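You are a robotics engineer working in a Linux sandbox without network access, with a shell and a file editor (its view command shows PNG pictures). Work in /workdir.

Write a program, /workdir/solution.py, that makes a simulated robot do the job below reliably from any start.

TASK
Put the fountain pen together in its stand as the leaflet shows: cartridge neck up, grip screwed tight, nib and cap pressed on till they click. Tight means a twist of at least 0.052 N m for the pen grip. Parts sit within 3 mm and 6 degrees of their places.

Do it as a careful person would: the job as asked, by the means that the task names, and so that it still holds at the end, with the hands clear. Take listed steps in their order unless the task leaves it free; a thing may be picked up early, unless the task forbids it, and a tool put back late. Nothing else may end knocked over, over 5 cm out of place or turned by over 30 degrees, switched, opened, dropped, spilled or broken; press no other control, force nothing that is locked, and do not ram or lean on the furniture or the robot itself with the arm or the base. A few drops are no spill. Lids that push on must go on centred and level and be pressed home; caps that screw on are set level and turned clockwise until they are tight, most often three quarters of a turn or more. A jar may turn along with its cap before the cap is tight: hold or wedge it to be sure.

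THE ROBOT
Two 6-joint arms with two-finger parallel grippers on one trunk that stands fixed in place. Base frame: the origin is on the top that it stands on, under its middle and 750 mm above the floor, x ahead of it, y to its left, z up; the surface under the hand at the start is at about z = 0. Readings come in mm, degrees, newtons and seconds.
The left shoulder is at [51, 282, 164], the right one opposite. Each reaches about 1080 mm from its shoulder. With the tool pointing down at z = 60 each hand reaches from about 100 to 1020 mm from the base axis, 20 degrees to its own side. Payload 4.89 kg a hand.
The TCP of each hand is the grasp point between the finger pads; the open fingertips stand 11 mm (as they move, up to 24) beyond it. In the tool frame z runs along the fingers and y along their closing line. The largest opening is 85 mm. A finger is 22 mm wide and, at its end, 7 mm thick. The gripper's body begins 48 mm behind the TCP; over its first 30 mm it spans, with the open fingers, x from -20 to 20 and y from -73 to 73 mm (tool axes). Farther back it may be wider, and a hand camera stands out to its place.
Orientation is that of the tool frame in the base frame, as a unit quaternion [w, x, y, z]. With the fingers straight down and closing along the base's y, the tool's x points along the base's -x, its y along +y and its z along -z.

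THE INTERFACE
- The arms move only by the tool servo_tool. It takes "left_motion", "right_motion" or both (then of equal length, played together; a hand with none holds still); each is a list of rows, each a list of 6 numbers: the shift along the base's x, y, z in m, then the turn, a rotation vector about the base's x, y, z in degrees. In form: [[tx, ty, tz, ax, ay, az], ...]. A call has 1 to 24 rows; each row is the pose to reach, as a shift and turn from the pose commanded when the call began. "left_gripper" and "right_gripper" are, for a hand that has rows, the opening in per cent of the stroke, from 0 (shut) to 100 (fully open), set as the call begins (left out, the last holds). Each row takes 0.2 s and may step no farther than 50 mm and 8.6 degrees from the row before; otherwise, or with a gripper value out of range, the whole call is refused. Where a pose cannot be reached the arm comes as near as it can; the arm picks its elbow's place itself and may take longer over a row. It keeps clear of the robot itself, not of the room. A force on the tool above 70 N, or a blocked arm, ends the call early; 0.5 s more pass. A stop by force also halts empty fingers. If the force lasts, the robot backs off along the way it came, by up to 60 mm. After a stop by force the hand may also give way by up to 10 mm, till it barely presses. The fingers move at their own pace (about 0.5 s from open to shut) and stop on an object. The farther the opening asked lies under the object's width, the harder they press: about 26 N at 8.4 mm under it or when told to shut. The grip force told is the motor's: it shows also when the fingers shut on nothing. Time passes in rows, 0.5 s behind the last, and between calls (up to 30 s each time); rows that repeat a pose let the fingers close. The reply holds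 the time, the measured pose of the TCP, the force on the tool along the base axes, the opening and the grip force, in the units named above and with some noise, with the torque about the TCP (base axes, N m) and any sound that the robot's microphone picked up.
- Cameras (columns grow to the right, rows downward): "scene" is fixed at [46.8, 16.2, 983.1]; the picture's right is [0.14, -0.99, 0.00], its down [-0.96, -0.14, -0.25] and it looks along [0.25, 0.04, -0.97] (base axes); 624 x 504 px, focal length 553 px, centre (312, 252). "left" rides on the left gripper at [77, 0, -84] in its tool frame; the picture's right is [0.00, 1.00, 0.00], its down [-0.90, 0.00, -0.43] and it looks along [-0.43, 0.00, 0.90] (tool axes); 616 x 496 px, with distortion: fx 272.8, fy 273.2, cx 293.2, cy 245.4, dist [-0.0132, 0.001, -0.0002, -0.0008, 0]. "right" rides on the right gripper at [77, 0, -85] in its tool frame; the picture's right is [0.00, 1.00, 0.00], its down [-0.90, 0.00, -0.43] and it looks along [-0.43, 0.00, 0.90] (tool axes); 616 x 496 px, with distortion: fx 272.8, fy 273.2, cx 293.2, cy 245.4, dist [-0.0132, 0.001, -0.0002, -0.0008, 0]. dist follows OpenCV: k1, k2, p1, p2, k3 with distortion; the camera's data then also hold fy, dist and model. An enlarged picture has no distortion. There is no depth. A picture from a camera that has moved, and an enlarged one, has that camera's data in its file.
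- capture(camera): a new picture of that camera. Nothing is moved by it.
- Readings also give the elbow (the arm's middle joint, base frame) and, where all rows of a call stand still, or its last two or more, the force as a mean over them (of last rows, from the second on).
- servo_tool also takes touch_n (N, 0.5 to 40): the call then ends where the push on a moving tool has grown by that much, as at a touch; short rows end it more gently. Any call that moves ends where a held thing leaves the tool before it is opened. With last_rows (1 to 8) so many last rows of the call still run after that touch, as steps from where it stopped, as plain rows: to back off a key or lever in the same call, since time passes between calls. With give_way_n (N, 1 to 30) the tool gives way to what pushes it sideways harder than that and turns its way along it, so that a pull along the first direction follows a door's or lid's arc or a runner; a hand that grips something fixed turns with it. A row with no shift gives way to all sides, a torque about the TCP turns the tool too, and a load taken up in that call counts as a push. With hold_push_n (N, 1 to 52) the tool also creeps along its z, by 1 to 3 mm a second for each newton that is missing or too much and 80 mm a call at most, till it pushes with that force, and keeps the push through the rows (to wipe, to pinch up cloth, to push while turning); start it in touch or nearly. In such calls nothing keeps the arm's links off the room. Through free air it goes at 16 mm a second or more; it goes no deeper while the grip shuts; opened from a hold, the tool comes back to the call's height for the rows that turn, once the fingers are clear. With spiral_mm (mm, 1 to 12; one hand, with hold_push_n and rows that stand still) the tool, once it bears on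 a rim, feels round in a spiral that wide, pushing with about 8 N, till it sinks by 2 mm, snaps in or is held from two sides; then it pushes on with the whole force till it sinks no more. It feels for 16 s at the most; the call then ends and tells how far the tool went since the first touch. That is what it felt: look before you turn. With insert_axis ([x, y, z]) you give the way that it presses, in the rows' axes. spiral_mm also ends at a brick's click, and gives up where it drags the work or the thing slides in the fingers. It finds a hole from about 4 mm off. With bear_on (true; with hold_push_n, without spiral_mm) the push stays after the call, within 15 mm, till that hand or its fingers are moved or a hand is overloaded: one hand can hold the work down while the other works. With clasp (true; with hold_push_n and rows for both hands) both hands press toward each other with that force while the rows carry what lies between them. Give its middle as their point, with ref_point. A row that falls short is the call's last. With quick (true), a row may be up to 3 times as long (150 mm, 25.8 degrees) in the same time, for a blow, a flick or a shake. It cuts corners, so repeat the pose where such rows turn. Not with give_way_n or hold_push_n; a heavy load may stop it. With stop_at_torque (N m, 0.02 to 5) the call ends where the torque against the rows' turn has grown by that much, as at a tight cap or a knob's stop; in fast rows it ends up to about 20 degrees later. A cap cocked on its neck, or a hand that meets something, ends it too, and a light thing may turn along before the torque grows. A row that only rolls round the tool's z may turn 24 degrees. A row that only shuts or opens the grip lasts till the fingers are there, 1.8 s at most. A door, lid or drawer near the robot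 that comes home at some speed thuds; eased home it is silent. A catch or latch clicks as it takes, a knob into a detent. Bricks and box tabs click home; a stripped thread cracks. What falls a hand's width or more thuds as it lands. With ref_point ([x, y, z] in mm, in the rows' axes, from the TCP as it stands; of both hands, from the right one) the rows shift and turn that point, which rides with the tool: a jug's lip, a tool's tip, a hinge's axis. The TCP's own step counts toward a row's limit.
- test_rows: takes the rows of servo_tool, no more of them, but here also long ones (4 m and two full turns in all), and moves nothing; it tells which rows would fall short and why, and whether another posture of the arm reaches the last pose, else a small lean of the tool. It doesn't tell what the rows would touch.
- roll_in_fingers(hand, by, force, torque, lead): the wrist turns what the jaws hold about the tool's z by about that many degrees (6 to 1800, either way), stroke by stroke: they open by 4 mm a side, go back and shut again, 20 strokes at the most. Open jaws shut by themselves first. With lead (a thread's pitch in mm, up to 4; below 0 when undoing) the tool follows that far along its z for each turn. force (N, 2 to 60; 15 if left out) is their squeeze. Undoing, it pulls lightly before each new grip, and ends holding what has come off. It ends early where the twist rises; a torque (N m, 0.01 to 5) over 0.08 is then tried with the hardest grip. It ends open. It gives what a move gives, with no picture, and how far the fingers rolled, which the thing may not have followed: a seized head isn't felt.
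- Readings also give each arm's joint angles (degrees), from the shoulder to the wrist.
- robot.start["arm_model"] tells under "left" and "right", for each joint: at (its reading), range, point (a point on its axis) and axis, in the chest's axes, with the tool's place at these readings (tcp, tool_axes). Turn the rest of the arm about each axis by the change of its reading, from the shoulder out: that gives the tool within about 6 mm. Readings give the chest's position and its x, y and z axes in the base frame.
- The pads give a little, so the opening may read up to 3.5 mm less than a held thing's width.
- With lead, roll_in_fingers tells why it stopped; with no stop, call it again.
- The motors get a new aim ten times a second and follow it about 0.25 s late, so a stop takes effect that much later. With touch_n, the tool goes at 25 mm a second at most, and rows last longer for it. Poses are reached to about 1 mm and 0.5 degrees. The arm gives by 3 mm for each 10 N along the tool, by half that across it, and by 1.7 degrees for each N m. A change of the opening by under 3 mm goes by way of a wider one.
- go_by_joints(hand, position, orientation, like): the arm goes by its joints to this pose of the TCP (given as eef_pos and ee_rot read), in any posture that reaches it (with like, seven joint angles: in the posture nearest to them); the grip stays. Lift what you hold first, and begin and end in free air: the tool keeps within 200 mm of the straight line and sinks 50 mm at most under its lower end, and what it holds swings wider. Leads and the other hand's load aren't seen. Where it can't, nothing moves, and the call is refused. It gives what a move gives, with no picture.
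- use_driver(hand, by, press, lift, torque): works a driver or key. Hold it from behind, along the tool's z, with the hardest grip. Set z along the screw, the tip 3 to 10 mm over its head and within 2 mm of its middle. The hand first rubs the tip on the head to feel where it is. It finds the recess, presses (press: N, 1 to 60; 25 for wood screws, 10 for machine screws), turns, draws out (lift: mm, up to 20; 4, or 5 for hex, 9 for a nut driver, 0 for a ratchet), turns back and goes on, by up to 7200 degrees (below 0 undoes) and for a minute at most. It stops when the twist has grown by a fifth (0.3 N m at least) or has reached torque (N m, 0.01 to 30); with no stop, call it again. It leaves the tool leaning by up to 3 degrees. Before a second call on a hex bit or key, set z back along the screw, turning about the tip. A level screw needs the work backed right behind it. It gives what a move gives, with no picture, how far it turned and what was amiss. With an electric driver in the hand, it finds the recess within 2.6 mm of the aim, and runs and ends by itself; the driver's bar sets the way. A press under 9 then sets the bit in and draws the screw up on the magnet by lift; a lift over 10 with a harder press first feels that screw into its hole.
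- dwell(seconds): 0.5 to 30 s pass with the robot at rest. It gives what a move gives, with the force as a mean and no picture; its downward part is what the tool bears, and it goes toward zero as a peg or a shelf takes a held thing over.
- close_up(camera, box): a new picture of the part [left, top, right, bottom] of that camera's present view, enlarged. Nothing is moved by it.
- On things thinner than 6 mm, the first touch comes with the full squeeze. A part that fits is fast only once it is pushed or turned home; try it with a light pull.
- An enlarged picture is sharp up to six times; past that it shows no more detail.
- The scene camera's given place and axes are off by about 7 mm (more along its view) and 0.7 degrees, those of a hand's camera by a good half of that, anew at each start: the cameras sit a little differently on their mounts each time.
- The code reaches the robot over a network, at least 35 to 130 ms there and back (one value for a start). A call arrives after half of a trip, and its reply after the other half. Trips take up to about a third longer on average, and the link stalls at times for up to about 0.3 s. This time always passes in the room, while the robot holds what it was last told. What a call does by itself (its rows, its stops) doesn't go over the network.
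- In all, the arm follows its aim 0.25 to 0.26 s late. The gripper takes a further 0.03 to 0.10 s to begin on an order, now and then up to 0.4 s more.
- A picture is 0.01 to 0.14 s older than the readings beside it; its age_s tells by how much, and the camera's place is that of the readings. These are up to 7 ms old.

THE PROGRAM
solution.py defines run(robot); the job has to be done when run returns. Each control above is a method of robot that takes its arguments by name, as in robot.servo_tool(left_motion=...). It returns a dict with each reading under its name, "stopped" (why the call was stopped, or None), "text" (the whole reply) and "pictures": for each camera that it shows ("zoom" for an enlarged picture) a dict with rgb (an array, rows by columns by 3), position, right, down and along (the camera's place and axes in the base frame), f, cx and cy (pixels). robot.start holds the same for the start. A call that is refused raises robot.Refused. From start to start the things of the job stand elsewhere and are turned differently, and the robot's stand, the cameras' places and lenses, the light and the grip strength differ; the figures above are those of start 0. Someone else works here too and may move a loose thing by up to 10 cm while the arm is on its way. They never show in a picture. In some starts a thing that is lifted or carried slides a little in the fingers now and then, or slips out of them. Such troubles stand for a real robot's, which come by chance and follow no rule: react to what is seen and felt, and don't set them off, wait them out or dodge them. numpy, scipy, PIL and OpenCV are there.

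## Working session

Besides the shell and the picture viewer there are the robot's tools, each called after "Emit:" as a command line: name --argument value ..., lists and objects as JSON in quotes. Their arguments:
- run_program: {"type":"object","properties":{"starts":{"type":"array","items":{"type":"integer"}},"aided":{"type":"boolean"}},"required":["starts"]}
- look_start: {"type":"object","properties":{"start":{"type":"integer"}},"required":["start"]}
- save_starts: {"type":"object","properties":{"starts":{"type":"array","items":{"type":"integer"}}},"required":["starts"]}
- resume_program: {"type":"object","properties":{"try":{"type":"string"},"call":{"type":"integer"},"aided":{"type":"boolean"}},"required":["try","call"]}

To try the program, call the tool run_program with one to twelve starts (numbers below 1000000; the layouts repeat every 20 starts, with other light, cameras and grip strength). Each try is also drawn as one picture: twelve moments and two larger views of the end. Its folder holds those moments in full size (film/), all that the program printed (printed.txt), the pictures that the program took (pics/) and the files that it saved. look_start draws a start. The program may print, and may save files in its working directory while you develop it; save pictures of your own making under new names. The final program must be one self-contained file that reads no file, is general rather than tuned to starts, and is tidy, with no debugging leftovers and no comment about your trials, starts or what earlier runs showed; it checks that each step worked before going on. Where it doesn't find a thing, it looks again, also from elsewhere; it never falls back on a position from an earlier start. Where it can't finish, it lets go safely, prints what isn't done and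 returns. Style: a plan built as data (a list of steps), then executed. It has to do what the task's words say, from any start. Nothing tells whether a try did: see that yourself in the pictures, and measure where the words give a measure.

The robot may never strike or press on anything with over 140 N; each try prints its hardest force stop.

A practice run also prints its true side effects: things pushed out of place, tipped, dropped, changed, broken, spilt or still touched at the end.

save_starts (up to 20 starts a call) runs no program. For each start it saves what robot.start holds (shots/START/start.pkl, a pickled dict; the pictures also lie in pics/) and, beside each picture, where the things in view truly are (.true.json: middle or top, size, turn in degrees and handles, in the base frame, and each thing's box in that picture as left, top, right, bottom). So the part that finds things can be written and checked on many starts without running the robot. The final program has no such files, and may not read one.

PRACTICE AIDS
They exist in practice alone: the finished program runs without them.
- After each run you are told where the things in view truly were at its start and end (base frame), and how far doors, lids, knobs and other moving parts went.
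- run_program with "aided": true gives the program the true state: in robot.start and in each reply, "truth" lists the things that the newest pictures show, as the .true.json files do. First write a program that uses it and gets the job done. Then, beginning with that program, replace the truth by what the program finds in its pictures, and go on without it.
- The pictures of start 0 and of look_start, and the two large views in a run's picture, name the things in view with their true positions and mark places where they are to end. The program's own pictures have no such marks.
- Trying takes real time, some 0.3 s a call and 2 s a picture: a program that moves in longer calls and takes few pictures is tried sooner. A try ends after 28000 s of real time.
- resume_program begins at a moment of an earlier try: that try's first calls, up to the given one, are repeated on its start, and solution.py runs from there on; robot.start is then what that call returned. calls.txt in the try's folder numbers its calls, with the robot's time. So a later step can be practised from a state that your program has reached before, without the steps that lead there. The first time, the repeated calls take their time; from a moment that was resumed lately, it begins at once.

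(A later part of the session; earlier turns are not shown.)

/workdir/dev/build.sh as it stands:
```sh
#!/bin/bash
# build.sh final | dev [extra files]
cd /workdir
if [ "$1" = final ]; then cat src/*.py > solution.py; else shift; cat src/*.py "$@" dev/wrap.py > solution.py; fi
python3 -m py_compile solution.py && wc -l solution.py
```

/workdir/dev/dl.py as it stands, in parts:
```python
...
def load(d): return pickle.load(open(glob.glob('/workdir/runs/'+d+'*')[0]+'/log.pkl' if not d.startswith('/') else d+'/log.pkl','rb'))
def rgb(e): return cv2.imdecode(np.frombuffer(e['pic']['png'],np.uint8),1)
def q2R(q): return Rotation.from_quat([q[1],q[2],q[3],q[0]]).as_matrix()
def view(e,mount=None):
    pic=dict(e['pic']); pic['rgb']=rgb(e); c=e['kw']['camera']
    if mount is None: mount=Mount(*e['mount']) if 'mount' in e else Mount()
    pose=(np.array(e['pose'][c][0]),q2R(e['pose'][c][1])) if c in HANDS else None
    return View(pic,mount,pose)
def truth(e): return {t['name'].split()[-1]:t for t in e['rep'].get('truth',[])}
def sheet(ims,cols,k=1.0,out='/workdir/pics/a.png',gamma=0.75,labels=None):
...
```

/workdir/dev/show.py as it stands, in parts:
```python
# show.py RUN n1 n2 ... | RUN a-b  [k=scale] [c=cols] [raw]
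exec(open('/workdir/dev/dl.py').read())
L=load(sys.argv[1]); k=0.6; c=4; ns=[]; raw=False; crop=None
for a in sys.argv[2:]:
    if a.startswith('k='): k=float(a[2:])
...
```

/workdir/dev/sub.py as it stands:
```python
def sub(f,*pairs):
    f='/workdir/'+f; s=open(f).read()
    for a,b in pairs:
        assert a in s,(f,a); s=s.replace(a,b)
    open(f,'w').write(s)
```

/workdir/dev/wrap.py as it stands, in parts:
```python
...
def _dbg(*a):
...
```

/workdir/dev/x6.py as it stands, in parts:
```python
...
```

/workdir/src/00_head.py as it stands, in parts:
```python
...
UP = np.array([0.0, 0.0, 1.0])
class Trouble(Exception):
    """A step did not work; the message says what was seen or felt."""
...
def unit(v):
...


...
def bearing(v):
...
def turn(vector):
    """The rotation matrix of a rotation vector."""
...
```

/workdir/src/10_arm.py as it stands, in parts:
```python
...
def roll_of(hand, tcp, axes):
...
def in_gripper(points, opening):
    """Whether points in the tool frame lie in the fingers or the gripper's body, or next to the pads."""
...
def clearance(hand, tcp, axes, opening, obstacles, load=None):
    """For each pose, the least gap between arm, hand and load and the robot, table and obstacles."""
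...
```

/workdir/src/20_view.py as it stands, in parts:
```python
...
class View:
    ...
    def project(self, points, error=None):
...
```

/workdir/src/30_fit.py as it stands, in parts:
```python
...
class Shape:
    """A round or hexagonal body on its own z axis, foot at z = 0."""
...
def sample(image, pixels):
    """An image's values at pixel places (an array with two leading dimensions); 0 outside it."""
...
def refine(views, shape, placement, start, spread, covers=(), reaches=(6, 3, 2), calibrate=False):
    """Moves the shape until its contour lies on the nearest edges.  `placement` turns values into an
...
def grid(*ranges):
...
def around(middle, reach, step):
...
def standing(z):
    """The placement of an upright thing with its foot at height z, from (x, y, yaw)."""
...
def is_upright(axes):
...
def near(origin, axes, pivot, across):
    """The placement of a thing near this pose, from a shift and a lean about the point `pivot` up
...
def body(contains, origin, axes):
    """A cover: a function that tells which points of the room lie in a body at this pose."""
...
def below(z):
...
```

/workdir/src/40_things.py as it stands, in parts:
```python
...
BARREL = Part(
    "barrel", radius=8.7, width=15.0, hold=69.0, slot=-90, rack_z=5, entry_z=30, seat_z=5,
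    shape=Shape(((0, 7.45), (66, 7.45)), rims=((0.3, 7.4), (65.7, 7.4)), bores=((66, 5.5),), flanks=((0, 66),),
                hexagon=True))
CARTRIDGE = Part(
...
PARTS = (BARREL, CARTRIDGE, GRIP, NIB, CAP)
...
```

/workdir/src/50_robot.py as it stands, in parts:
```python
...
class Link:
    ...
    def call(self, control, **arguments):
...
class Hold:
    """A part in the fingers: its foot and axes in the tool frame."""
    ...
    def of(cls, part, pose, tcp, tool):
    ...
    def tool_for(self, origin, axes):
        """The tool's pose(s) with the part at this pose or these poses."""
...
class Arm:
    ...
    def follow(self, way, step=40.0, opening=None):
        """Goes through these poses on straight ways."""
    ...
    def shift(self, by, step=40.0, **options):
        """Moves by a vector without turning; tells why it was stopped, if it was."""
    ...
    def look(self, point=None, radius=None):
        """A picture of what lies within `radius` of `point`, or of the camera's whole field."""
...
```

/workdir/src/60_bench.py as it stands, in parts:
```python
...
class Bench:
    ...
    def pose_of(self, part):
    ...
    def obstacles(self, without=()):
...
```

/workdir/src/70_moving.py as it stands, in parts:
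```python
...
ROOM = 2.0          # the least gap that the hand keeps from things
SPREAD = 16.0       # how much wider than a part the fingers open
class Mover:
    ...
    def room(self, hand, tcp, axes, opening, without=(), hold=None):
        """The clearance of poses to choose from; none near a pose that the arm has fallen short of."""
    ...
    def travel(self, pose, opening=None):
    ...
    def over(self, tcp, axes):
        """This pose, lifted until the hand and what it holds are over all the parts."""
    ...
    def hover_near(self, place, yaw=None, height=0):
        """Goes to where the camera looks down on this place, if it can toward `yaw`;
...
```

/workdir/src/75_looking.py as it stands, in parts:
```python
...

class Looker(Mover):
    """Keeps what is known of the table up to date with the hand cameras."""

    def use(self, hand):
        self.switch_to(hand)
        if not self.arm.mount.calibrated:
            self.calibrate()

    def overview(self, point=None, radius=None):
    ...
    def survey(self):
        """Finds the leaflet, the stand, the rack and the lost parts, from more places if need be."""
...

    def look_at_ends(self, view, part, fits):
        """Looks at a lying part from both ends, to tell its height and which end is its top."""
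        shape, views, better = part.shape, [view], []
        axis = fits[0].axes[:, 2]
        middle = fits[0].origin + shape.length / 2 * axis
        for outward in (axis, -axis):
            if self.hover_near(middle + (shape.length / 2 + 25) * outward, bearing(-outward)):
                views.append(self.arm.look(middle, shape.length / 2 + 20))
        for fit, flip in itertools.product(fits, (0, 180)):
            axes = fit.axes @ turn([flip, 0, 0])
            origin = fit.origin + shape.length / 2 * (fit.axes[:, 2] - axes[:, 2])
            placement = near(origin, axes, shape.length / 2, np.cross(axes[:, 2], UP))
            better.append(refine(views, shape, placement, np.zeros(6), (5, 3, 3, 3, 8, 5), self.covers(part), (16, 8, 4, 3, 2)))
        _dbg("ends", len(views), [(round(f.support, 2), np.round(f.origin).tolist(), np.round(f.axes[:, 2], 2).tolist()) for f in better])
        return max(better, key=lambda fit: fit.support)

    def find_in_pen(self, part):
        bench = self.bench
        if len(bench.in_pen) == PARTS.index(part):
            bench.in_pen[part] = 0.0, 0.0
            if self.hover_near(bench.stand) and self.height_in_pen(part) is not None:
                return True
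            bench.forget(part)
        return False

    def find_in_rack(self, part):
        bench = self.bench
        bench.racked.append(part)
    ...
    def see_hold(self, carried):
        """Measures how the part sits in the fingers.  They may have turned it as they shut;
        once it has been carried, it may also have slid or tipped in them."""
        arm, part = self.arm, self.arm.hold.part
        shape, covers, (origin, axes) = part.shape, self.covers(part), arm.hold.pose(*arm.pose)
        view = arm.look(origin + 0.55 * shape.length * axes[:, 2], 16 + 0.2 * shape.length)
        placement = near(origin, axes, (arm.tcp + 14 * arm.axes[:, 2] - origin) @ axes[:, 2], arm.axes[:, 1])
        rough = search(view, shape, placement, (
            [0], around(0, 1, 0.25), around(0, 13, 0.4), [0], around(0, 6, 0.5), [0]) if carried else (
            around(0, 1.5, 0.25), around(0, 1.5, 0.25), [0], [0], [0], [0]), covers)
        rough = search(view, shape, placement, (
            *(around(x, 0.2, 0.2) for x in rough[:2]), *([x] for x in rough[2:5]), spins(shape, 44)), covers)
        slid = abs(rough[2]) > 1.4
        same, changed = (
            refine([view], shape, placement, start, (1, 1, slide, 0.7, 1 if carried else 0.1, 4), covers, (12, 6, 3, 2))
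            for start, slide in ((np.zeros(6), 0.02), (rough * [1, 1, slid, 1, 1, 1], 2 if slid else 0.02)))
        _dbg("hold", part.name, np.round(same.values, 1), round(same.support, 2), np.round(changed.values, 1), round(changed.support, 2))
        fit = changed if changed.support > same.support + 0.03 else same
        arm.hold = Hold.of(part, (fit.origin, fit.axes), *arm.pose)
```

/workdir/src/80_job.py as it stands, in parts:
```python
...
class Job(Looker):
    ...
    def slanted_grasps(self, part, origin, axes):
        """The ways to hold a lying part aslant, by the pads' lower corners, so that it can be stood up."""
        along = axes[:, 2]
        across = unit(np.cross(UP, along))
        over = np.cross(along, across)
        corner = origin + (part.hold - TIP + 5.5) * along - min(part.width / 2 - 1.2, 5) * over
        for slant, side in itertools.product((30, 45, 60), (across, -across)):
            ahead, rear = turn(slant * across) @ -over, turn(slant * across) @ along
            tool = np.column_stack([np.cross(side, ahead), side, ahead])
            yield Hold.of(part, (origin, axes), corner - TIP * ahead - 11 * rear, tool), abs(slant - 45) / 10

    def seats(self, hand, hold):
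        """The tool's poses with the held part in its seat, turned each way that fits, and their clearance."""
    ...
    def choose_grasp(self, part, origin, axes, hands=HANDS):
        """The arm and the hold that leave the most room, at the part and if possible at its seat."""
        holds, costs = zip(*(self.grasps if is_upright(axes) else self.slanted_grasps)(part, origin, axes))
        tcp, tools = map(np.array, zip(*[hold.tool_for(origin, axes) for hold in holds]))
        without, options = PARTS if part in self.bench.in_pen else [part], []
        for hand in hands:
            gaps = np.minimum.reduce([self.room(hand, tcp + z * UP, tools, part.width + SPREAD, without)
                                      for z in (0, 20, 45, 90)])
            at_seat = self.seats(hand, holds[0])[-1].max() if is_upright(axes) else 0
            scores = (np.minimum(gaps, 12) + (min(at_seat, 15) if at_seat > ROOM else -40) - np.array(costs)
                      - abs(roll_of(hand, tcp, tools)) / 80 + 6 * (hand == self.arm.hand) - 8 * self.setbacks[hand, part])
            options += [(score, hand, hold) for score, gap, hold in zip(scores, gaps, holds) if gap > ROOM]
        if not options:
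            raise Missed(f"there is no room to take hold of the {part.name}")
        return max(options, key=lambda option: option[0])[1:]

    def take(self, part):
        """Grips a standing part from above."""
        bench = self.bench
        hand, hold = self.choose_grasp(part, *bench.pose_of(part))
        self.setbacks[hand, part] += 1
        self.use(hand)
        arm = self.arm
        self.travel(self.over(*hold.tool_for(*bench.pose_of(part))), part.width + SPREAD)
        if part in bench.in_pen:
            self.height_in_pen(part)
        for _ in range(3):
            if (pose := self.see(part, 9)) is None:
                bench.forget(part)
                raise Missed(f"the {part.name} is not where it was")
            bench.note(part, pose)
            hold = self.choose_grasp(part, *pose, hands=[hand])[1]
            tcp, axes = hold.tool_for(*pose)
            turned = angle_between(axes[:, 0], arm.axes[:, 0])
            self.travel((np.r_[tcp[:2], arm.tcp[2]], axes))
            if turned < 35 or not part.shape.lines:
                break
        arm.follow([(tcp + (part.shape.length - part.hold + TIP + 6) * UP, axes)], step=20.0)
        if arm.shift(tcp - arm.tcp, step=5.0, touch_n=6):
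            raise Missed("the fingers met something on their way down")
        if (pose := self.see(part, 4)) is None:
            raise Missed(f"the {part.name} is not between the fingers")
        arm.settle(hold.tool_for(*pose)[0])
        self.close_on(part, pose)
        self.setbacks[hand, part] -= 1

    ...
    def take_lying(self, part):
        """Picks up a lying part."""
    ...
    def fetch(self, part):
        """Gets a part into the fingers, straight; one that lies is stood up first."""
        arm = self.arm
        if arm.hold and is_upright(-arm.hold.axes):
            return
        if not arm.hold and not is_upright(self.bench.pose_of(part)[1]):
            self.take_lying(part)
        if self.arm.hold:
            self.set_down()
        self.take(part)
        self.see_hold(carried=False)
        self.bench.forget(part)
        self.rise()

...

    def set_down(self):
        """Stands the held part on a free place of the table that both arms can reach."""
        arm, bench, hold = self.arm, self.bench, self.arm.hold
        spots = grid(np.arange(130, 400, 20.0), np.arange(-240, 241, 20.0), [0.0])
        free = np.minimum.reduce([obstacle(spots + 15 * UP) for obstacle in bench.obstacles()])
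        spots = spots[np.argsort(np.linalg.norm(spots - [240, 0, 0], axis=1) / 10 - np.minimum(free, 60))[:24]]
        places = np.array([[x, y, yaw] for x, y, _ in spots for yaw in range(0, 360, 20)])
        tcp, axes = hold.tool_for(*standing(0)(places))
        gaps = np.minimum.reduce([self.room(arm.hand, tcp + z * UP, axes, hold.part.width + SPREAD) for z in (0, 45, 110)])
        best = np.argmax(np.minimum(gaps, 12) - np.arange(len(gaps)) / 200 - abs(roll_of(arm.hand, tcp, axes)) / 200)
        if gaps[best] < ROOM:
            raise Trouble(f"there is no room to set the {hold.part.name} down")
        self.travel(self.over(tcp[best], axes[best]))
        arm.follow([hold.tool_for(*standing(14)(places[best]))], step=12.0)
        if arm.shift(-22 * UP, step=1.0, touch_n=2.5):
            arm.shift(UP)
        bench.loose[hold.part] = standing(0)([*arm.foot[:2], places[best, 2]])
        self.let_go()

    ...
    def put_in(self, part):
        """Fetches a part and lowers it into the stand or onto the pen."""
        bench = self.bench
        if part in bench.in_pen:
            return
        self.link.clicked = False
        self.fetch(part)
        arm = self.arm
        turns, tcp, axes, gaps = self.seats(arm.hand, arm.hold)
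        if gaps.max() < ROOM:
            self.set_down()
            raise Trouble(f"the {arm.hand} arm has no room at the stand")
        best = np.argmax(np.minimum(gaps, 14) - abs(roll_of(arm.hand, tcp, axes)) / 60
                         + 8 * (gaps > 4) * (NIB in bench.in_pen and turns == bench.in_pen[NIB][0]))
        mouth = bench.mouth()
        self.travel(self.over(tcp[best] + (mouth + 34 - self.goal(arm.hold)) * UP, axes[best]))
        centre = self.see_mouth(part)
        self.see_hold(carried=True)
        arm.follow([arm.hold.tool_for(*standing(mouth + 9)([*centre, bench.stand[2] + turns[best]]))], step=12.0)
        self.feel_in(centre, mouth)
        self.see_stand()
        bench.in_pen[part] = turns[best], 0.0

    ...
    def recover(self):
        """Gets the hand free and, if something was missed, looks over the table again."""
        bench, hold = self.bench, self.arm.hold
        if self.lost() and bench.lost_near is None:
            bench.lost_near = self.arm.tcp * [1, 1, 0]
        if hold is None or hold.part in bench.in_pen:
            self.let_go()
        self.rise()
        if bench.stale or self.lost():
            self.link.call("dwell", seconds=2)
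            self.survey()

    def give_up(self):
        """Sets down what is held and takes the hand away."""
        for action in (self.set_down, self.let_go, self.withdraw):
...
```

```bash
cd /workdir && cat > dev/d.sh <<'E'
#!/bin/bash
# d.sh RUN : the recovery's lines
grep -v " tap \| turned \| twist \| press \| face \| screw " /workdir/runs/$1/dbg.txt | tr -s ' ' | cut -c1-${2:-170}
E
chmod +x dev/d.sh; dev/d.sh 024_start3 | head -40; echo; dev/d.sh 024_start6 | tail -22
```

```text
#24 t50 see grip [ 0.6 -0.3 0. 1. 0. -0. ] 0.13
#24 t50 spot grip [225. -84. 0.]
#26 t52 standing [226. -85. 0.] 0.82
#28 t58 see barrel [ 0.7 1. -0. 0. 0. -0.8] 0.93
#32 t63 see barrel [-0.3 -0. -0. 0.2 0. 0.9] 0.81
#35 t67 hold barrel [ 0.2 -1. -0. 0.7 0. 0.3] 0.85 [ 0.2 -1. -0. 0.7 0. 0.3] 0.86
#38 t73 DROP barrel [321. 144. 95.]
#39 t74 TROUBLE (dropped)
#49 t91 see barrel [-5.8 2.3 0. 0.1 0. 2.9] 0.11
#52 t94 height barrel [ 0. 1. -2.5 -0.1 0. 24. ] 0.08
#59 t113 spot barrel [330. 174. 0.]
#61 t115 standing [325. 173. 30.] 0.21
#61 t115 lying [0.92, 0.66, 0.66, 0.64]
#66 t141 ends 3 [(0.59, [329.0, 231.0, 37.0], [-0.05, -1.0, 0.02]), (0.56, [326.0, 165.0, 37.0], [0.05, 1.0, -0.01]), (0.4, [331.0, 172.0, 14.0], [-0.01, 0.96, 0.27]), (0
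#66 t141 lying grasp right [326. 172. 57.] [ 0.04 0.69 -0.72] -0.69
#75 t164 TROUBLE the barrel has slipped out of the fingers
#85 t183 see barrel [-6.1 2.1 0. -0. 0. 4.5] 0.1
#88 t186 height barrel [ 0. -0.2 1.1 0. 0. -15.1] 0.18
#95 t205 spot barrel [117. -75. 0.]
#97 t208 standing [103. -75. 0.] 0.19
#97 t208 lying [0.93]
#102 t222 ends 3 [(0.64, [122.0, -77.0, 6.0], [-0.78, -0.62, 0.02]), (0.61, [69.0, -118.0, 7.0], [0.79, 0.62, -0.01])]
#120 t267 lying grasp left [ 75. -114. 27.] [ 0.54 0.43 -0.72] 0.69
#140 t312 see barrel [-2.5 1.8 -0. 0.1 -0.2 12.5] 0.86
#144 t317 see barrel [-0.1 -0.1 -0. 0.1 -0.2 1. ] 0.86
#151 t324 hold barrel [ 0.2 0.1 -0. -0.2 -0.1 -3.5] 0.82 [ 0.2 0.1 -0. -0.2 -0.1 -3.7] 0.83
#156 t331 hold barrel [-0.8 0. -0. 0.8 -0.2 4. ] 0.35 [ -0.7 -0.5 -12.4 1.1 -4.5 -2. ] 0.54
#220 t428 TROUBLE the barrel stopped 26 mm short of its place
#225 t432 hold barrel [ 1. 0.4 0. -0.4 0.8 2.2] 0.36 [ 0.9 0.4 0. -0.5 7. 1.9] 0.51
#289 t530 TROUBLE the barrel stopped 26 mm short of its place
#294 t534 hold barrel [ 0.8 -0.1 0. 0. 0.9 0.5] 0.31 [ 0.8 -0. 0. -0.2 6.9 0. ] 0.6
#358 t631 TROUBLE the barrel stopped 25 mm short of its place
#363 t635 hold barrel [-0.2 0.1 -0. 0.1 0.8 0.3] 0.34 [ 0.3 0.1 0. -0.3 7.2 -2.3] 0.57
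#427 t732 TROUBLE the barrel stopped 25 mm short of its place
#432 t736 hold barrel [-0.7 -0.4 -0. -0.4 0.9 -0.1] 0.54 [ 0.3 -0.5 -0. 0.1 7.3 0.6] 0.77
#492 t828 TROUBLE the barrel has slipped out of the fingers

#140 t250 hold cartridge [ 0.3 0.2 -0. -0.2 0. -0.1] 0.77 [ 0.3 0.2 -0. -0.2 0. -0.2] 0.76
#145 t256 see barrel [ 0.1 0.4 0. -0.2 -0. -1.9] 0.98
#146 t256 hold cartridge [-0.3 0.2 -0. 0.1 -0.4 -0.2] 0.79 [-0.3 0.2 -0. 0.1 -0.4 -0.2] 0.77
#158 t277 height cartridge [-0. 0.3 -0.2 -0. -0. -0. ] 0.8
#160 t281 see grip [ 0.4 0.3 -0. -0.2 -0.1 -3.6] 0.82
#164 t285 see grip [-0.1 0.5 -0. -0.1 -0.1 5.3] 0.75
#166 t288 hold grip [ 0.1 0.1 -0. 0.5 -0. -0. ] 0.81 [ 0.1 0.1 -0. 0.5 -0. -0. ] 0.81
#169 t294 DROP grip [142. 90. 107.]
#170 t295 TROUBLE (dropped)
#180 t312 see grip [ 0.2 1.8 -0. 1. 0. -0. ] 0.09
#183 t314 height grip [ 0. 0.2 -3.1 -0. -0. -0. ] 0.17
#190 t333 spot grip [168. 90. 0.]
#192 t335 standing [169. 93. 0.] 0.28
#192 t335 lying [0.77]
#198 t352 ends 3 [(0.69, [165.0, 89.0, 7.0], [0.76, 0.65, -0.03]), (0.29, [194.0, 113.0, 6.0], [-0.76, -0.65, -0.03])]
#214 t392 lying grasp left [185. 106. 27.] [-0.4 -0.34 -0.85] 0.52
#222 t406 TROUBLE there is no room to set the grip down
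#222 t406 TROUBLE there is no room to set the grip down
#222 t406 TROUBLE there is no room to set the grip down
#222 t406 TROUBLE there is no room to set the grip down
#222 t406 TROUBLE there is no room to set the grip down
#222 t406 TROUBLE there is no room to set the grip down
```

```bash
cd /workdir && python3 - <<'E'
exec(open('/workdir/dev/dl.py').read())
L=load('024_start3')
for e in L[66:76]+L[150:157]:
    r=e['rep']; T=truth(e).get('barrel'); h='right' if e['n']<100 else 'left'
    print(e['n'],e['stack'][4:-3][-2:],e['pose'][h][0],np.round(q2R(e['pose'][h][1])[:,2],2),e['pose'][h][2],r.get(h+'_contact_force'),r.get('stopped'),T and 'pic' in e and (T['centre'],T['tilt']))
E
python3 dev/show.py 024_start3 61 63-66 97-102 151 155 156 225 k=0.5 c=5
```

```text
67 ['_travel', 'travel'] [326.7, 184.6, 124.6] [ 0.03  0.58 -0.81] 30.6 [0.7, 0.7, -0.6] None False
68 ['_travel', 'travel'] [325.3, 171.8, 120.7] [ 0.03  0.68 -0.73] 30.6 [0.2, 1.4, 0.1] None False
69 ['take_lying'] [326.2, 172.4, 81.4] [ 0.04  0.69 -0.72] 30.6 [-0.1, -0.2, -0.1] None False
70 ['take_lying'] [327.2, 171.8, 60.0] [ 0.04  0.69 -0.72] 30.6 [0.2, -1.3, 0.6] None False
71 ['take_lying', 'settle'] [325.8, 172.4, 57.7] [ 0.04  0.69 -0.72] 30.6 [0.6, -0.6, -0.7] None False
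72 ['take_lying'] [325.8, 172.3, 57.7] [ 0.04  0.69 -0.72] 17.3 [-0.2, 0.2, 0.1] None False
73 ['take_lying', 'rise'] [325.5, 172.2, 87.1] [ 0.04  0.69 -0.72] 17.3 [0.6, 0.5, -0.2] None False
74 ['take_lying', 'rise'] [325.4, 172.3, 125.1] [ 0.04  0.69 -0.72] 17.3 [-0.5, -0.9, -0.2] None False
75 ['_travel', 'travel'] [179.2, 17.2, 156.0] [-0.32 -0.62 -0.71] 0.0 [0.3, 0.5, -0.6] None False
76 [] [179.2, 17.2, 155.9] [-0.32 -0.62 -0.71] 16.3 [-0.1, 0.1, -0.6] None False
151 ['see_hold'] [170.1, -18.3, 69.1] [ 0.    0.01 -1.  ] 15.3 None None ([170.0, -19.0, 33.0], 0)
152 ['rise'] [169.3, -18.0, 99.0] [ 0.    0.01 -1.  ] 15.3 [0.9, 1.1, -1.1] None False
153 ['rise'] [172.5, -18.4, 166.4] [ 0.    0.01 -1.  ] 14.8 [0.8, -0.1, -0.6] None False
154 ['travel'] [330.6, 172.1, 162.7] [-0.01  0.01 -1.  ] 14.8 [-0.2, 0.3, -0.3] None False
155 ['see_stand'] [330.6, 172.1, 162.7] [-0.01  0.01 -1.  ] 14.8 None None ([330.0, 173.0, 112.0], 3)
156 [] [330.6, 172.1, 162.7] [-0.01  0.01 -1.  ] 14.8 None None ([330.0, 173.0, 112.0], 3)
157 [] [334.4, 171.5, 120.8] [-0.09  0.01 -1.  ] 14.8 [0.5, -0.5, 0.4] None False
```

View /workdir/pics/a.png

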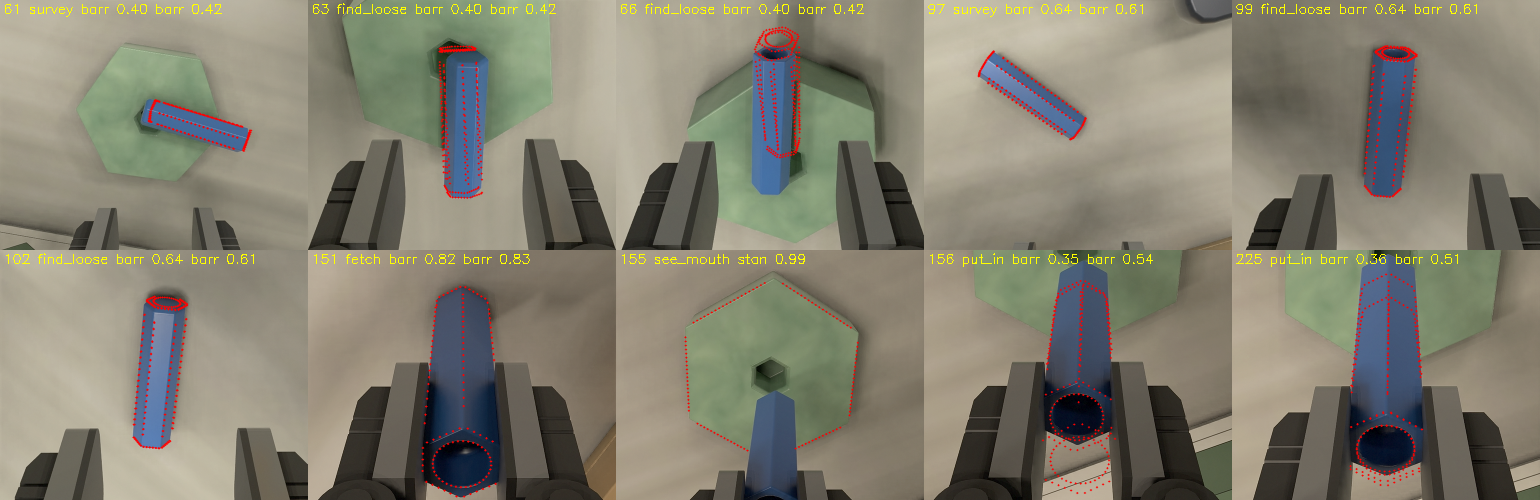

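```bash
cd /workdir && cat > dev/ends.py <<'E'
exec(open('/workdir/dev/dl.py').read())
P={p.name:p for p in PARTS}
def vw(e):
    v=view(e); op=e['pose'][e['kw']['camera']][2]; v.covers=[body(lambda p:in_gripper(p,op),*v.pose)]; return v
for d in sorted(glob.glob('/workdir/runs/'+sys.argv[1]+'*')):
    L=[e for e in load(d) if 'pic' in e]
    for i,e in enumerate(L):
        if 'look_at_ends' in e['stack'] and 'look_at_ends' not in L[i-1]['stack']:
            E=[L[i-1]]+[x for x in L[i:i+2] if 'look_at_ends' in x['stack']]; V=[vw(x) for x in E]
            f=max(e['fits'],key=lambda f:f['support']); part=P[f['name']]; S=part.shape; out=[]
            for flip in (0,180):
                axes=f['axes']@turn([flip,0,0]); o=f['origin']+S.length/2*(f['axes'][:,2]-axes[:,2])
                pl=near(o,axes,S.length/2,np.cross(axes[:,2],UP))
                g=refine(V,S,pl,np.zeros(6),(5,3,3,3,8,5),[below(-.3)],(16,8,4,3,2))
                out.append([round(refine([v],S,pl,g.values,(1,1,1,1,1,1),[below(-.3)],(4,2,2)).support,2) for v in V])
            print(d[-7:],e['n'],part.name,out)
E
python3 dev/ends.py 024
```

```text
_start3 63 barrel [[0.89, 0.82, 0.89], [0.86, 0.91, 0.58]]
_start3 99 barrel [[0.96, 0.85, 0.76], [0.96, 0.83, 0.77]]
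_start6 195 grip [[0.75, 0.81, 0.7], [0.31, 0.33, 0.3]]
```

```bash
cd /workdir && python3 - <<'E'
exec(open('/workdir/dev/dl.py').read())
L=load('024_start3'); ims=[]
for n,(x,y) in ((63,(316,115)),(66,(314,108)),(99,(325,108)),(102,(330,105))):
    ims.append(cv2.resize(rgb(L[n-1])[y-45:y+45,x-60:x+60],None,fx=3,fy=3,interpolation=cv2.INTER_CUBIC))
sheet(ims,4,1.0)
E
```

```text
(no output)
```

View /workdir/pics/a.png

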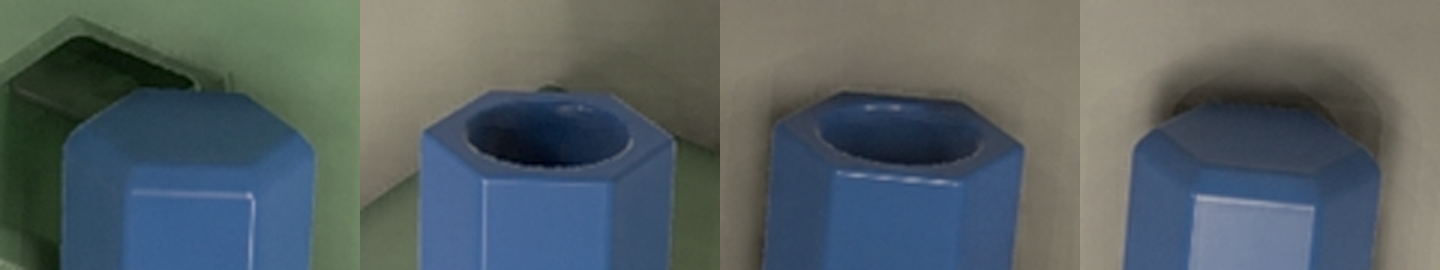

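```bash
cd /workdir && python3 - <<'E'
exec(open('dev/sub.py').read())
sub('src/40_things.py',('''    shape=Shape(((0, 7.45), (66, 7.45)), rims=((0.3, 7.4), (65.7, 7.4)), bores=((66, 5.5),), flanks=((0, 66),),
                hexagon=True))''','''    shape=Shape(((0, 6.6), (1.6, 7.45), (66, 7.45)), rims=((0, 6.6), (1.6, 7.45), (65.7, 7.4)), bores=((66, 5.5),),
                flanks=((1.6, 66),), hexagon=True))'''))
s=open('src/75_looking.py').read()
i=s.index('    def look_at_ends'); j=s.index('    def find_in_pen')
s=s[:i]+'''    def look_at_ends(self, view, part, fits):
        """Looks at a lying part from both ends, to tell its height and which end is its top."""
        shape, covers, views, half = part.shape, self.covers(part), [view], part.shape.length / 2
        axis = fits[0].axes[:, 2]
        middle = fits[0].origin + half * axis
        for outward in (axis, -axis):
            if self.hover_near(middle + (half + 40) * outward, bearing(-outward)):
                views.append(self.arm.look(middle, half + 20))

        def refitted(fit, flip):
            axes = fit.axes @ turn([flip, 0, 0])
            origin = fit.origin + half * (fit.axes[:, 2] - axes[:, 2])
            placement = near(origin, axes, half, np.cross(axes[:, 2], UP))
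            fit = refine(views, shape, placement, np.zeros(6), (5, 3, 3, 3, 8, 5), covers, (16, 8, 4, 3, 2))
            fit.support = np.mean([refine([one], shape, placement, fit.values, np.ones(6), covers, (4, 2)).support
                                   for one in views])
            return fit

        better = [refitted(fit, flip) for fit in fits for flip in (0, 180)]
        _dbg("ends", len(views), [(round(f.support, 2), np.round(f.origin).tolist(), np.round(f.axes[:, 2], 2).tolist()) for f in better])
        fit = max(better, key=lambda fit: fit.support)
        _dbg("bore", [round(bore_is_on_top(one, fit, shape), 2) for one in views[1:]])
        if part is BARREL and sum(bore_is_on_top(one, fit, shape) for one in views[1:]) < 0:
            return refitted(fit, 180)
        return fit

'''+s[j:]
s=s.replace('''class Looker(Mover):''','''def bore_is_on_top(view, fit, shape):
    """Above 0 if the end of a lying tube that faces the camera is its top and hollow, or its foot and shut."""
    axis, half = fit.axes[:, 2], shape.length / 2
    side = np.sign((view.eye - fit.origin) @ axis - half)
    points = fit.origin + (1 + side) * half * axis + np.outer([-6.8, 0, 6.8], unit(np.cross(axis, UP)))
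    light = cv2.GaussianBlur(view.rgb.mean(2).astype(np.float32), (0, 0), 1)
    left, middle, right = np.log(sample(light, view.project(points)[None])[0] + 6)
    return side * ((left + right) / 2 - middle - 0.17)


class Looker(Mover):''')
open('src/75_looking.py','w').write(s)
sub('src/75_looking.py',('around(0, 13, 0.4), [0], around(0, 6, 0.5)','np.arange(-20, 10, 0.4), [0], around(0, 8, 0.5)'),
('''        once it has been carried, it may also have slid or tipped in them."""''','''        once it has been carried, it may also have slid or tipped in them.  Tells whether it is
        still held well."""'''),
('''        arm.hold = Hold.of(part, (fit.origin, fit.axes), *arm.pose)
''','''        arm.hold = Hold.of(part, (fit.origin, fit.axes), *arm.pose)
        return abs(fit.values[2]) < 7 and abs(fit.values[4]) < 5
'''))
s=open('src/80_job.py').read()
i=s.index('    def set_down'); j=s.index('        self.travel(self.over(tcp[best], axes[best]))')
s=s[:i]+'''    def free_places(self, hand, hold):
        """Places (x, y, yaw) on the table for a held part, best first, with the tool's poses and their clearance."""
        spots = grid(np.arange(130, 400, 25.0), np.arange(-250, 251, 25.0), [0.0])
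        free = np.minimum.reduce([obstacle(spots + 15 * UP) for obstacle in self.bench.obstacles()])
        spots = spots[np.argsort(np.linalg.norm(spots - [240, 0, 0], axis=1) / 10 - np.minimum(free, 60))[:20]]
        places = np.array([[x, y, yaw] for x, y, _ in spots for yaw in range(0, 360, 20)])
        tcp, axes = hold.tool_for(*standing(0)(places))
        gaps = [self.room(hand, tcp + z * UP, axes, hold.part.width + SPREAD) for z in (0, 45, 110)]
        return places, tcp, axes, np.minimum.reduce(gaps)

    def set_down(self):
        """Stands the held part on a free place of the table."""
        arm, bench, hold = self.arm, self.bench, self.arm.hold
        places, tcp, axes, gaps = self.free_places(arm.hand, hold)
        best = np.argmax(np.minimum(gaps, 12) - np.arange(len(gaps)) / 200 - abs(roll_of(arm.hand, tcp, axes)) / 200)
        if gaps[best] < ROOM:
            raise Trouble(f"there is no room to set the {hold.part.name} down")
'''+s[j:]
open('src/80_job.py','w').write(s)
sub('src/80_job.py',('min(part.width / 2 - 1.2, 5) * over','(part.width / 2 - 1.2) * over'),
('''            at_seat = self.seats(hand, holds[0])[-1].max() if is_upright(axes) else 0
            scores = (np.minimum(gaps, 12) + (min(at_seat, 15) if at_seat > ROOM else -40) - np.array(costs)
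''','''            if is_upright(axes):
                after = self.seats(hand, holds[0])[-1].max()
            else:
                after = np.array([self.free_places(hand, hold)[-1].max() for hold in holds])
            scores = (np.minimum(gaps, 12) + np.where(after > ROOM, np.minimum(after, 15), -40) - np.array(costs)
'''),('at the part and if possible at its seat.','at the part and if possible where it goes.'),
('''        arm.follow([hold.tool_for(*standing(14)(places[best]))], step=12.0)
        if arm.shift(-22 * UP, step=1.0, touch_n=2.5):
''','''        arm.follow([hold.tool_for(*standing(20)(places[best]))], step=12.0)
        if arm.shift(-24 * UP, step=1.0, touch_n=2.5):
'''),
('''            self.set_down()
            raise Trouble(f"the {arm.hand} arm has no room''','''            raise Trouble(f"the {arm.hand} arm has no room'''),
('''        self.see_hold(carried=True)
        arm.follow([arm.hold.tool_for(*standing(mouth''','''        if not self.see_hold(carried=True):
            raise Trouble(f"the {part.name} has slid far in the fingers")
        arm.follow([arm.hold.tool_for(*standing(mouth'''),
('''        arm = self.arm
        if arm.hold and is_upright(-arm.hold.axes):
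            return
        if not arm.hold and not is_upright(self.bench.pose_of(part)[1]):
            self.take_lying(part)
        if self.arm.hold:
            self.set_down()
''','''        if not is_upright(self.bench.pose_of(part)[1]):
            self.take_lying(part)
            self.set_down()
'''),
('''            self.link.call("dwell", seconds=2)
            self.survey()
''','''            self.link.call("dwell", seconds=2)
            self.survey()
        if self.arm.hold:
            self.set_down()
'''),('''        """Gets the hand free and, if something was missed, looks over the table again."""''','''        """Looks over the table again if something was missed, and gets the hand free."""'''))
E
dev/build.sh dev dev/x6.py
```

```text
1833 solution.py
```

Emit:
run_program --starts '[3,6,0,8]' --aided true

```text
start 3: the program ran to its end; ended at 979 s after 433 calls; force stops 0; side effects: none; picture: runs/025_start3/film.png
truly, at the start (base frame, mm): pen stand middle [333.0, 172.0, 15.0], turned 126.0 degrees; pen barrel middle [262.0, 1.0, 38.0], turned -85.0 degrees; ink cartridge middle [274.0, -133.0, 41.0], turned -85.0 degrees; pen grip middle [226.0, -85.0, 19.0], turned 126.0 degrees; pen nib middle [278.0, -178.0, 28.0], turned -85.0 degrees; pen cap middle [269.0, -89.0, 51.0], turned -85.0 degrees; fountain pen leaflet middle [550.0, 252.0, 133.0], turned -88.0 degrees; pen parts rack middle [270.0, -88.0, 17.0], turned -85.0 degrees
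truly, at the end (base frame, mm): pen stand middle [333.0, 172.0, 15.0], turned 125.0 degrees; pen barrel middle [333.0, 172.0, 38.0], turned -115.0 degrees; pen grip middle [333.0, 172.0, 83.0], turned 77.0 degrees; pen nib middle [291.0, -89.0, 40.0], turned -77.0 degrees; pen cap middle [269.0, -89.0, 51.0], turned -85.0 degrees
Trying to stand the barrel in the stand: (dropped).
Trying to put the cartridge into the barrel, neck up: (dropped).
Trying to set the grip on the barrel: (dropped).
Trying to set the nib into the grip: (dropped).
Trying to set the nib into the grip: there is no room to take hold of the nib.
Trying to set the nib into the grip: there is no room to take hold of the nib.
Trying to set the nib into the grip: there is no room to take hold of the nib.
Trying to set the nib into the grip: there is no room to take hold of the nib.
Trying to set the nib into the grip: there is no room to take hold of the nib.
Trying to set the nib into the grip: there is no room to take hold of the nib.
Not done: set the nib into the grip; press the nib on till it clicks; let go of the nib and check it; set the cap over the nib; press the cap on till it clicks; let go of the cap and check it.

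start 6: the program ran to its end; ended at 1257 s after 627 calls; force stops 0; side effects: none; picture: runs/025_start6/film.png
truly, at the start (base frame, mm): pen stand middle [89.0, 203.0, 15.0], turned 26.0 degrees; pen barrel middle [131.0, 10.0, 38.0], turned -86.0 degrees; ink cartridge middle [140.0, -125.0, 41.0], turned -86.0 degrees; pen grip middle [214.0, -69.0, 19.0], turned 67.0 degrees; pen cap middle [136.0, -80.0, 51.0], turned -86.0 degrees; fountain pen leaflet middle [366.0, 268.0, 133.0], turned -91.0 degrees; pen parts rack middle [137.0, -80.0, 17.0], turned -86.0 degrees
truly, at the end (base frame, mm): pen stand middle [90.0, 203.0, 15.0], turned 25.0 degrees; pen barrel middle [90.0, 203.0, 38.0], turned -95.0 degrees; pen grip middle [90.0, 203.0, 83.0], turned 135.0 degrees; pen cap middle [89.0, 202.0, 106.0], turned -35.0 degrees; fountain pen leaflet middle [366.0, 268.0, 133.0], turned -91.0 degrees
Trying to stand the barrel in the stand: (dropped).
Trying to put the cartridge into the barrel, neck up: (dropped).
Trying to set the grip on the barrel: (dropped).
Trying to set the grip on the barrel: the fingers shut to 0.0 mm, which is not the grip's width.
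Trying to set the nib into the grip: (dropped).
Trying to set the nib into the grip: the nib has slipped out of the fingers.
Trying to set the cap over the nib: (dropped).
The pen is put together.

start 0: the program ran to its end; ended at 2308 s after 787 calls; force stops 0; side effects: none; picture: runs/025_start0/film.png
truly, at the start (base frame, mm): pen stand middle [245.0, 182.0, 15.0], turned -38.0 degrees; pen barrel middle [264.0, 8.0, 38.0], turned -92.0 degrees; ink cartridge middle [260.0, -127.0, 41.0], turned -92.0 degrees; pen grip middle [337.0, 194.0, 19.0], turned -5.0 degrees; pen nib middle [258.0, -172.0, 28.0], turned -92.0 degrees; pen cap middle [260.0, -82.0, 51.0], turned -92.0 degrees; fountain pen leaflet middle [500.0, 205.0, 133.0], turned -81.0 degrees; pen parts rack middle [261.0, -82.0, 17.0], turned -92.0 degrees
truly, at the end (base frame, mm): pen stand middle [244.0, 181.0, 15.0], turned -38.0 degrees; pen barrel middle [244.0, 182.0, 38.0], turned -96.0 degrees; ink cartridge middle [247.0, 143.0, 66.0], turned -95.0 degrees; pen grip middle [337.0, 194.0, 19.0], turned -5.0 degrees; pen nib middle [258.0, -172.0, 28.0], turned -92.0 degrees; pen cap middle [260.0, -82.0, 51.0], turned -92.0 degrees
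Trying to stand the barrel in the stand: (dropped).
Trying to put the cartridge into the barrel, neck up: (dropped).
Trying to let go of the cartridge and check it: the cartridge is not to be seen in its place.
Trying to put the cartridge into the barrel, neck up: the cartridge is not to be seen.
Trying to put the cartridge into the barrel, neck up: the cartridge is not to be seen.
Trying to put the cartridge into the barrel, neck up: the cartridge is not to be seen.
Trying to put the cartridge into the barrel, neck up: the cartridge is not to be seen.
Trying to put the cartridge into the barrel, neck up: the cartridge is not to be seen.
Not done: put the cartridge into the barrel, neck up; let go of the cartridge and check it; set the grip on the barrel; screw the grip tight; let go of the grip and check it; set the nib into the grip; press the nib on till it clicks; let go of the nib and check it; set the cap over the nib; press the cap on till it clicks; let go of the cap and check it.

start 8: the program ran to its end; ended at 245 s after 110 calls; force stops 0; side effects: none; picture: runs/025_start8/film.png
truly, at the start (base frame, mm): pen stand middle [76.0, 219.0, 15.0], turned -81.0 degrees; pen barrel middle [131.0, 114.0, 38.0], turned -90.0 degrees; ink cartridge middle [131.0, -21.0, 41.0], turned -90.0 degrees; pen nib middle [130.0, -66.0, 28.0], turned -90.0 degrees; pen cap middle [130.0, 24.0, 51.0], turned -90.0 degrees; fountain pen leaflet middle [377.0, 320.0, 133.0], turned -96.0 degrees
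truly, at the end (base frame, mm): pen stand middle [76.0, 219.0, 15.0], turned -81.0 degrees; pen barrel middle [88.0, 133.0, 8.0], turned -18.0 degrees; ink cartridge middle [131.0, -21.0, 41.0], turned -90.0 degrees; pen grip middle [215.0, 86.0, 19.0], turned 110.0 degrees; pen nib middle [130.0, -66.0, 28.0], turned -90.0 degrees; pen cap middle [130.0, 24.0, 51.0], turned -90.0 degrees
Trying to stand the barrel in the stand: (dropped).
Trying to stand the barrel in the stand: there is no room to take hold of the barrel.
Trying to stand the barrel in the stand: there is no room to take hold of the barrel.
Trying to stand the barrel in the stand: there is no room to take hold of the barrel.
Trying to stand the barrel in the stand: there is no room to take hold of the barrel.
Trying to stand the barrel in the stand: there is no room to take hold of the barrel.
Trying to stand the barrel in the stand: there is no room to take hold of the barrel.
Not done: stand the barrel in the stand; let go of the barrel and check it; put the cartridge into the barrel, neck up; let go of the cartridge and check it; set the grip on the barrel; screw the grip tight; let go of the grip and check it; set the nib into the grip; press the nib on till it clicks; let go of the nib and check it; set the cap over the nib; press the cap on till it clicks; let go of the cap and check it.
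```

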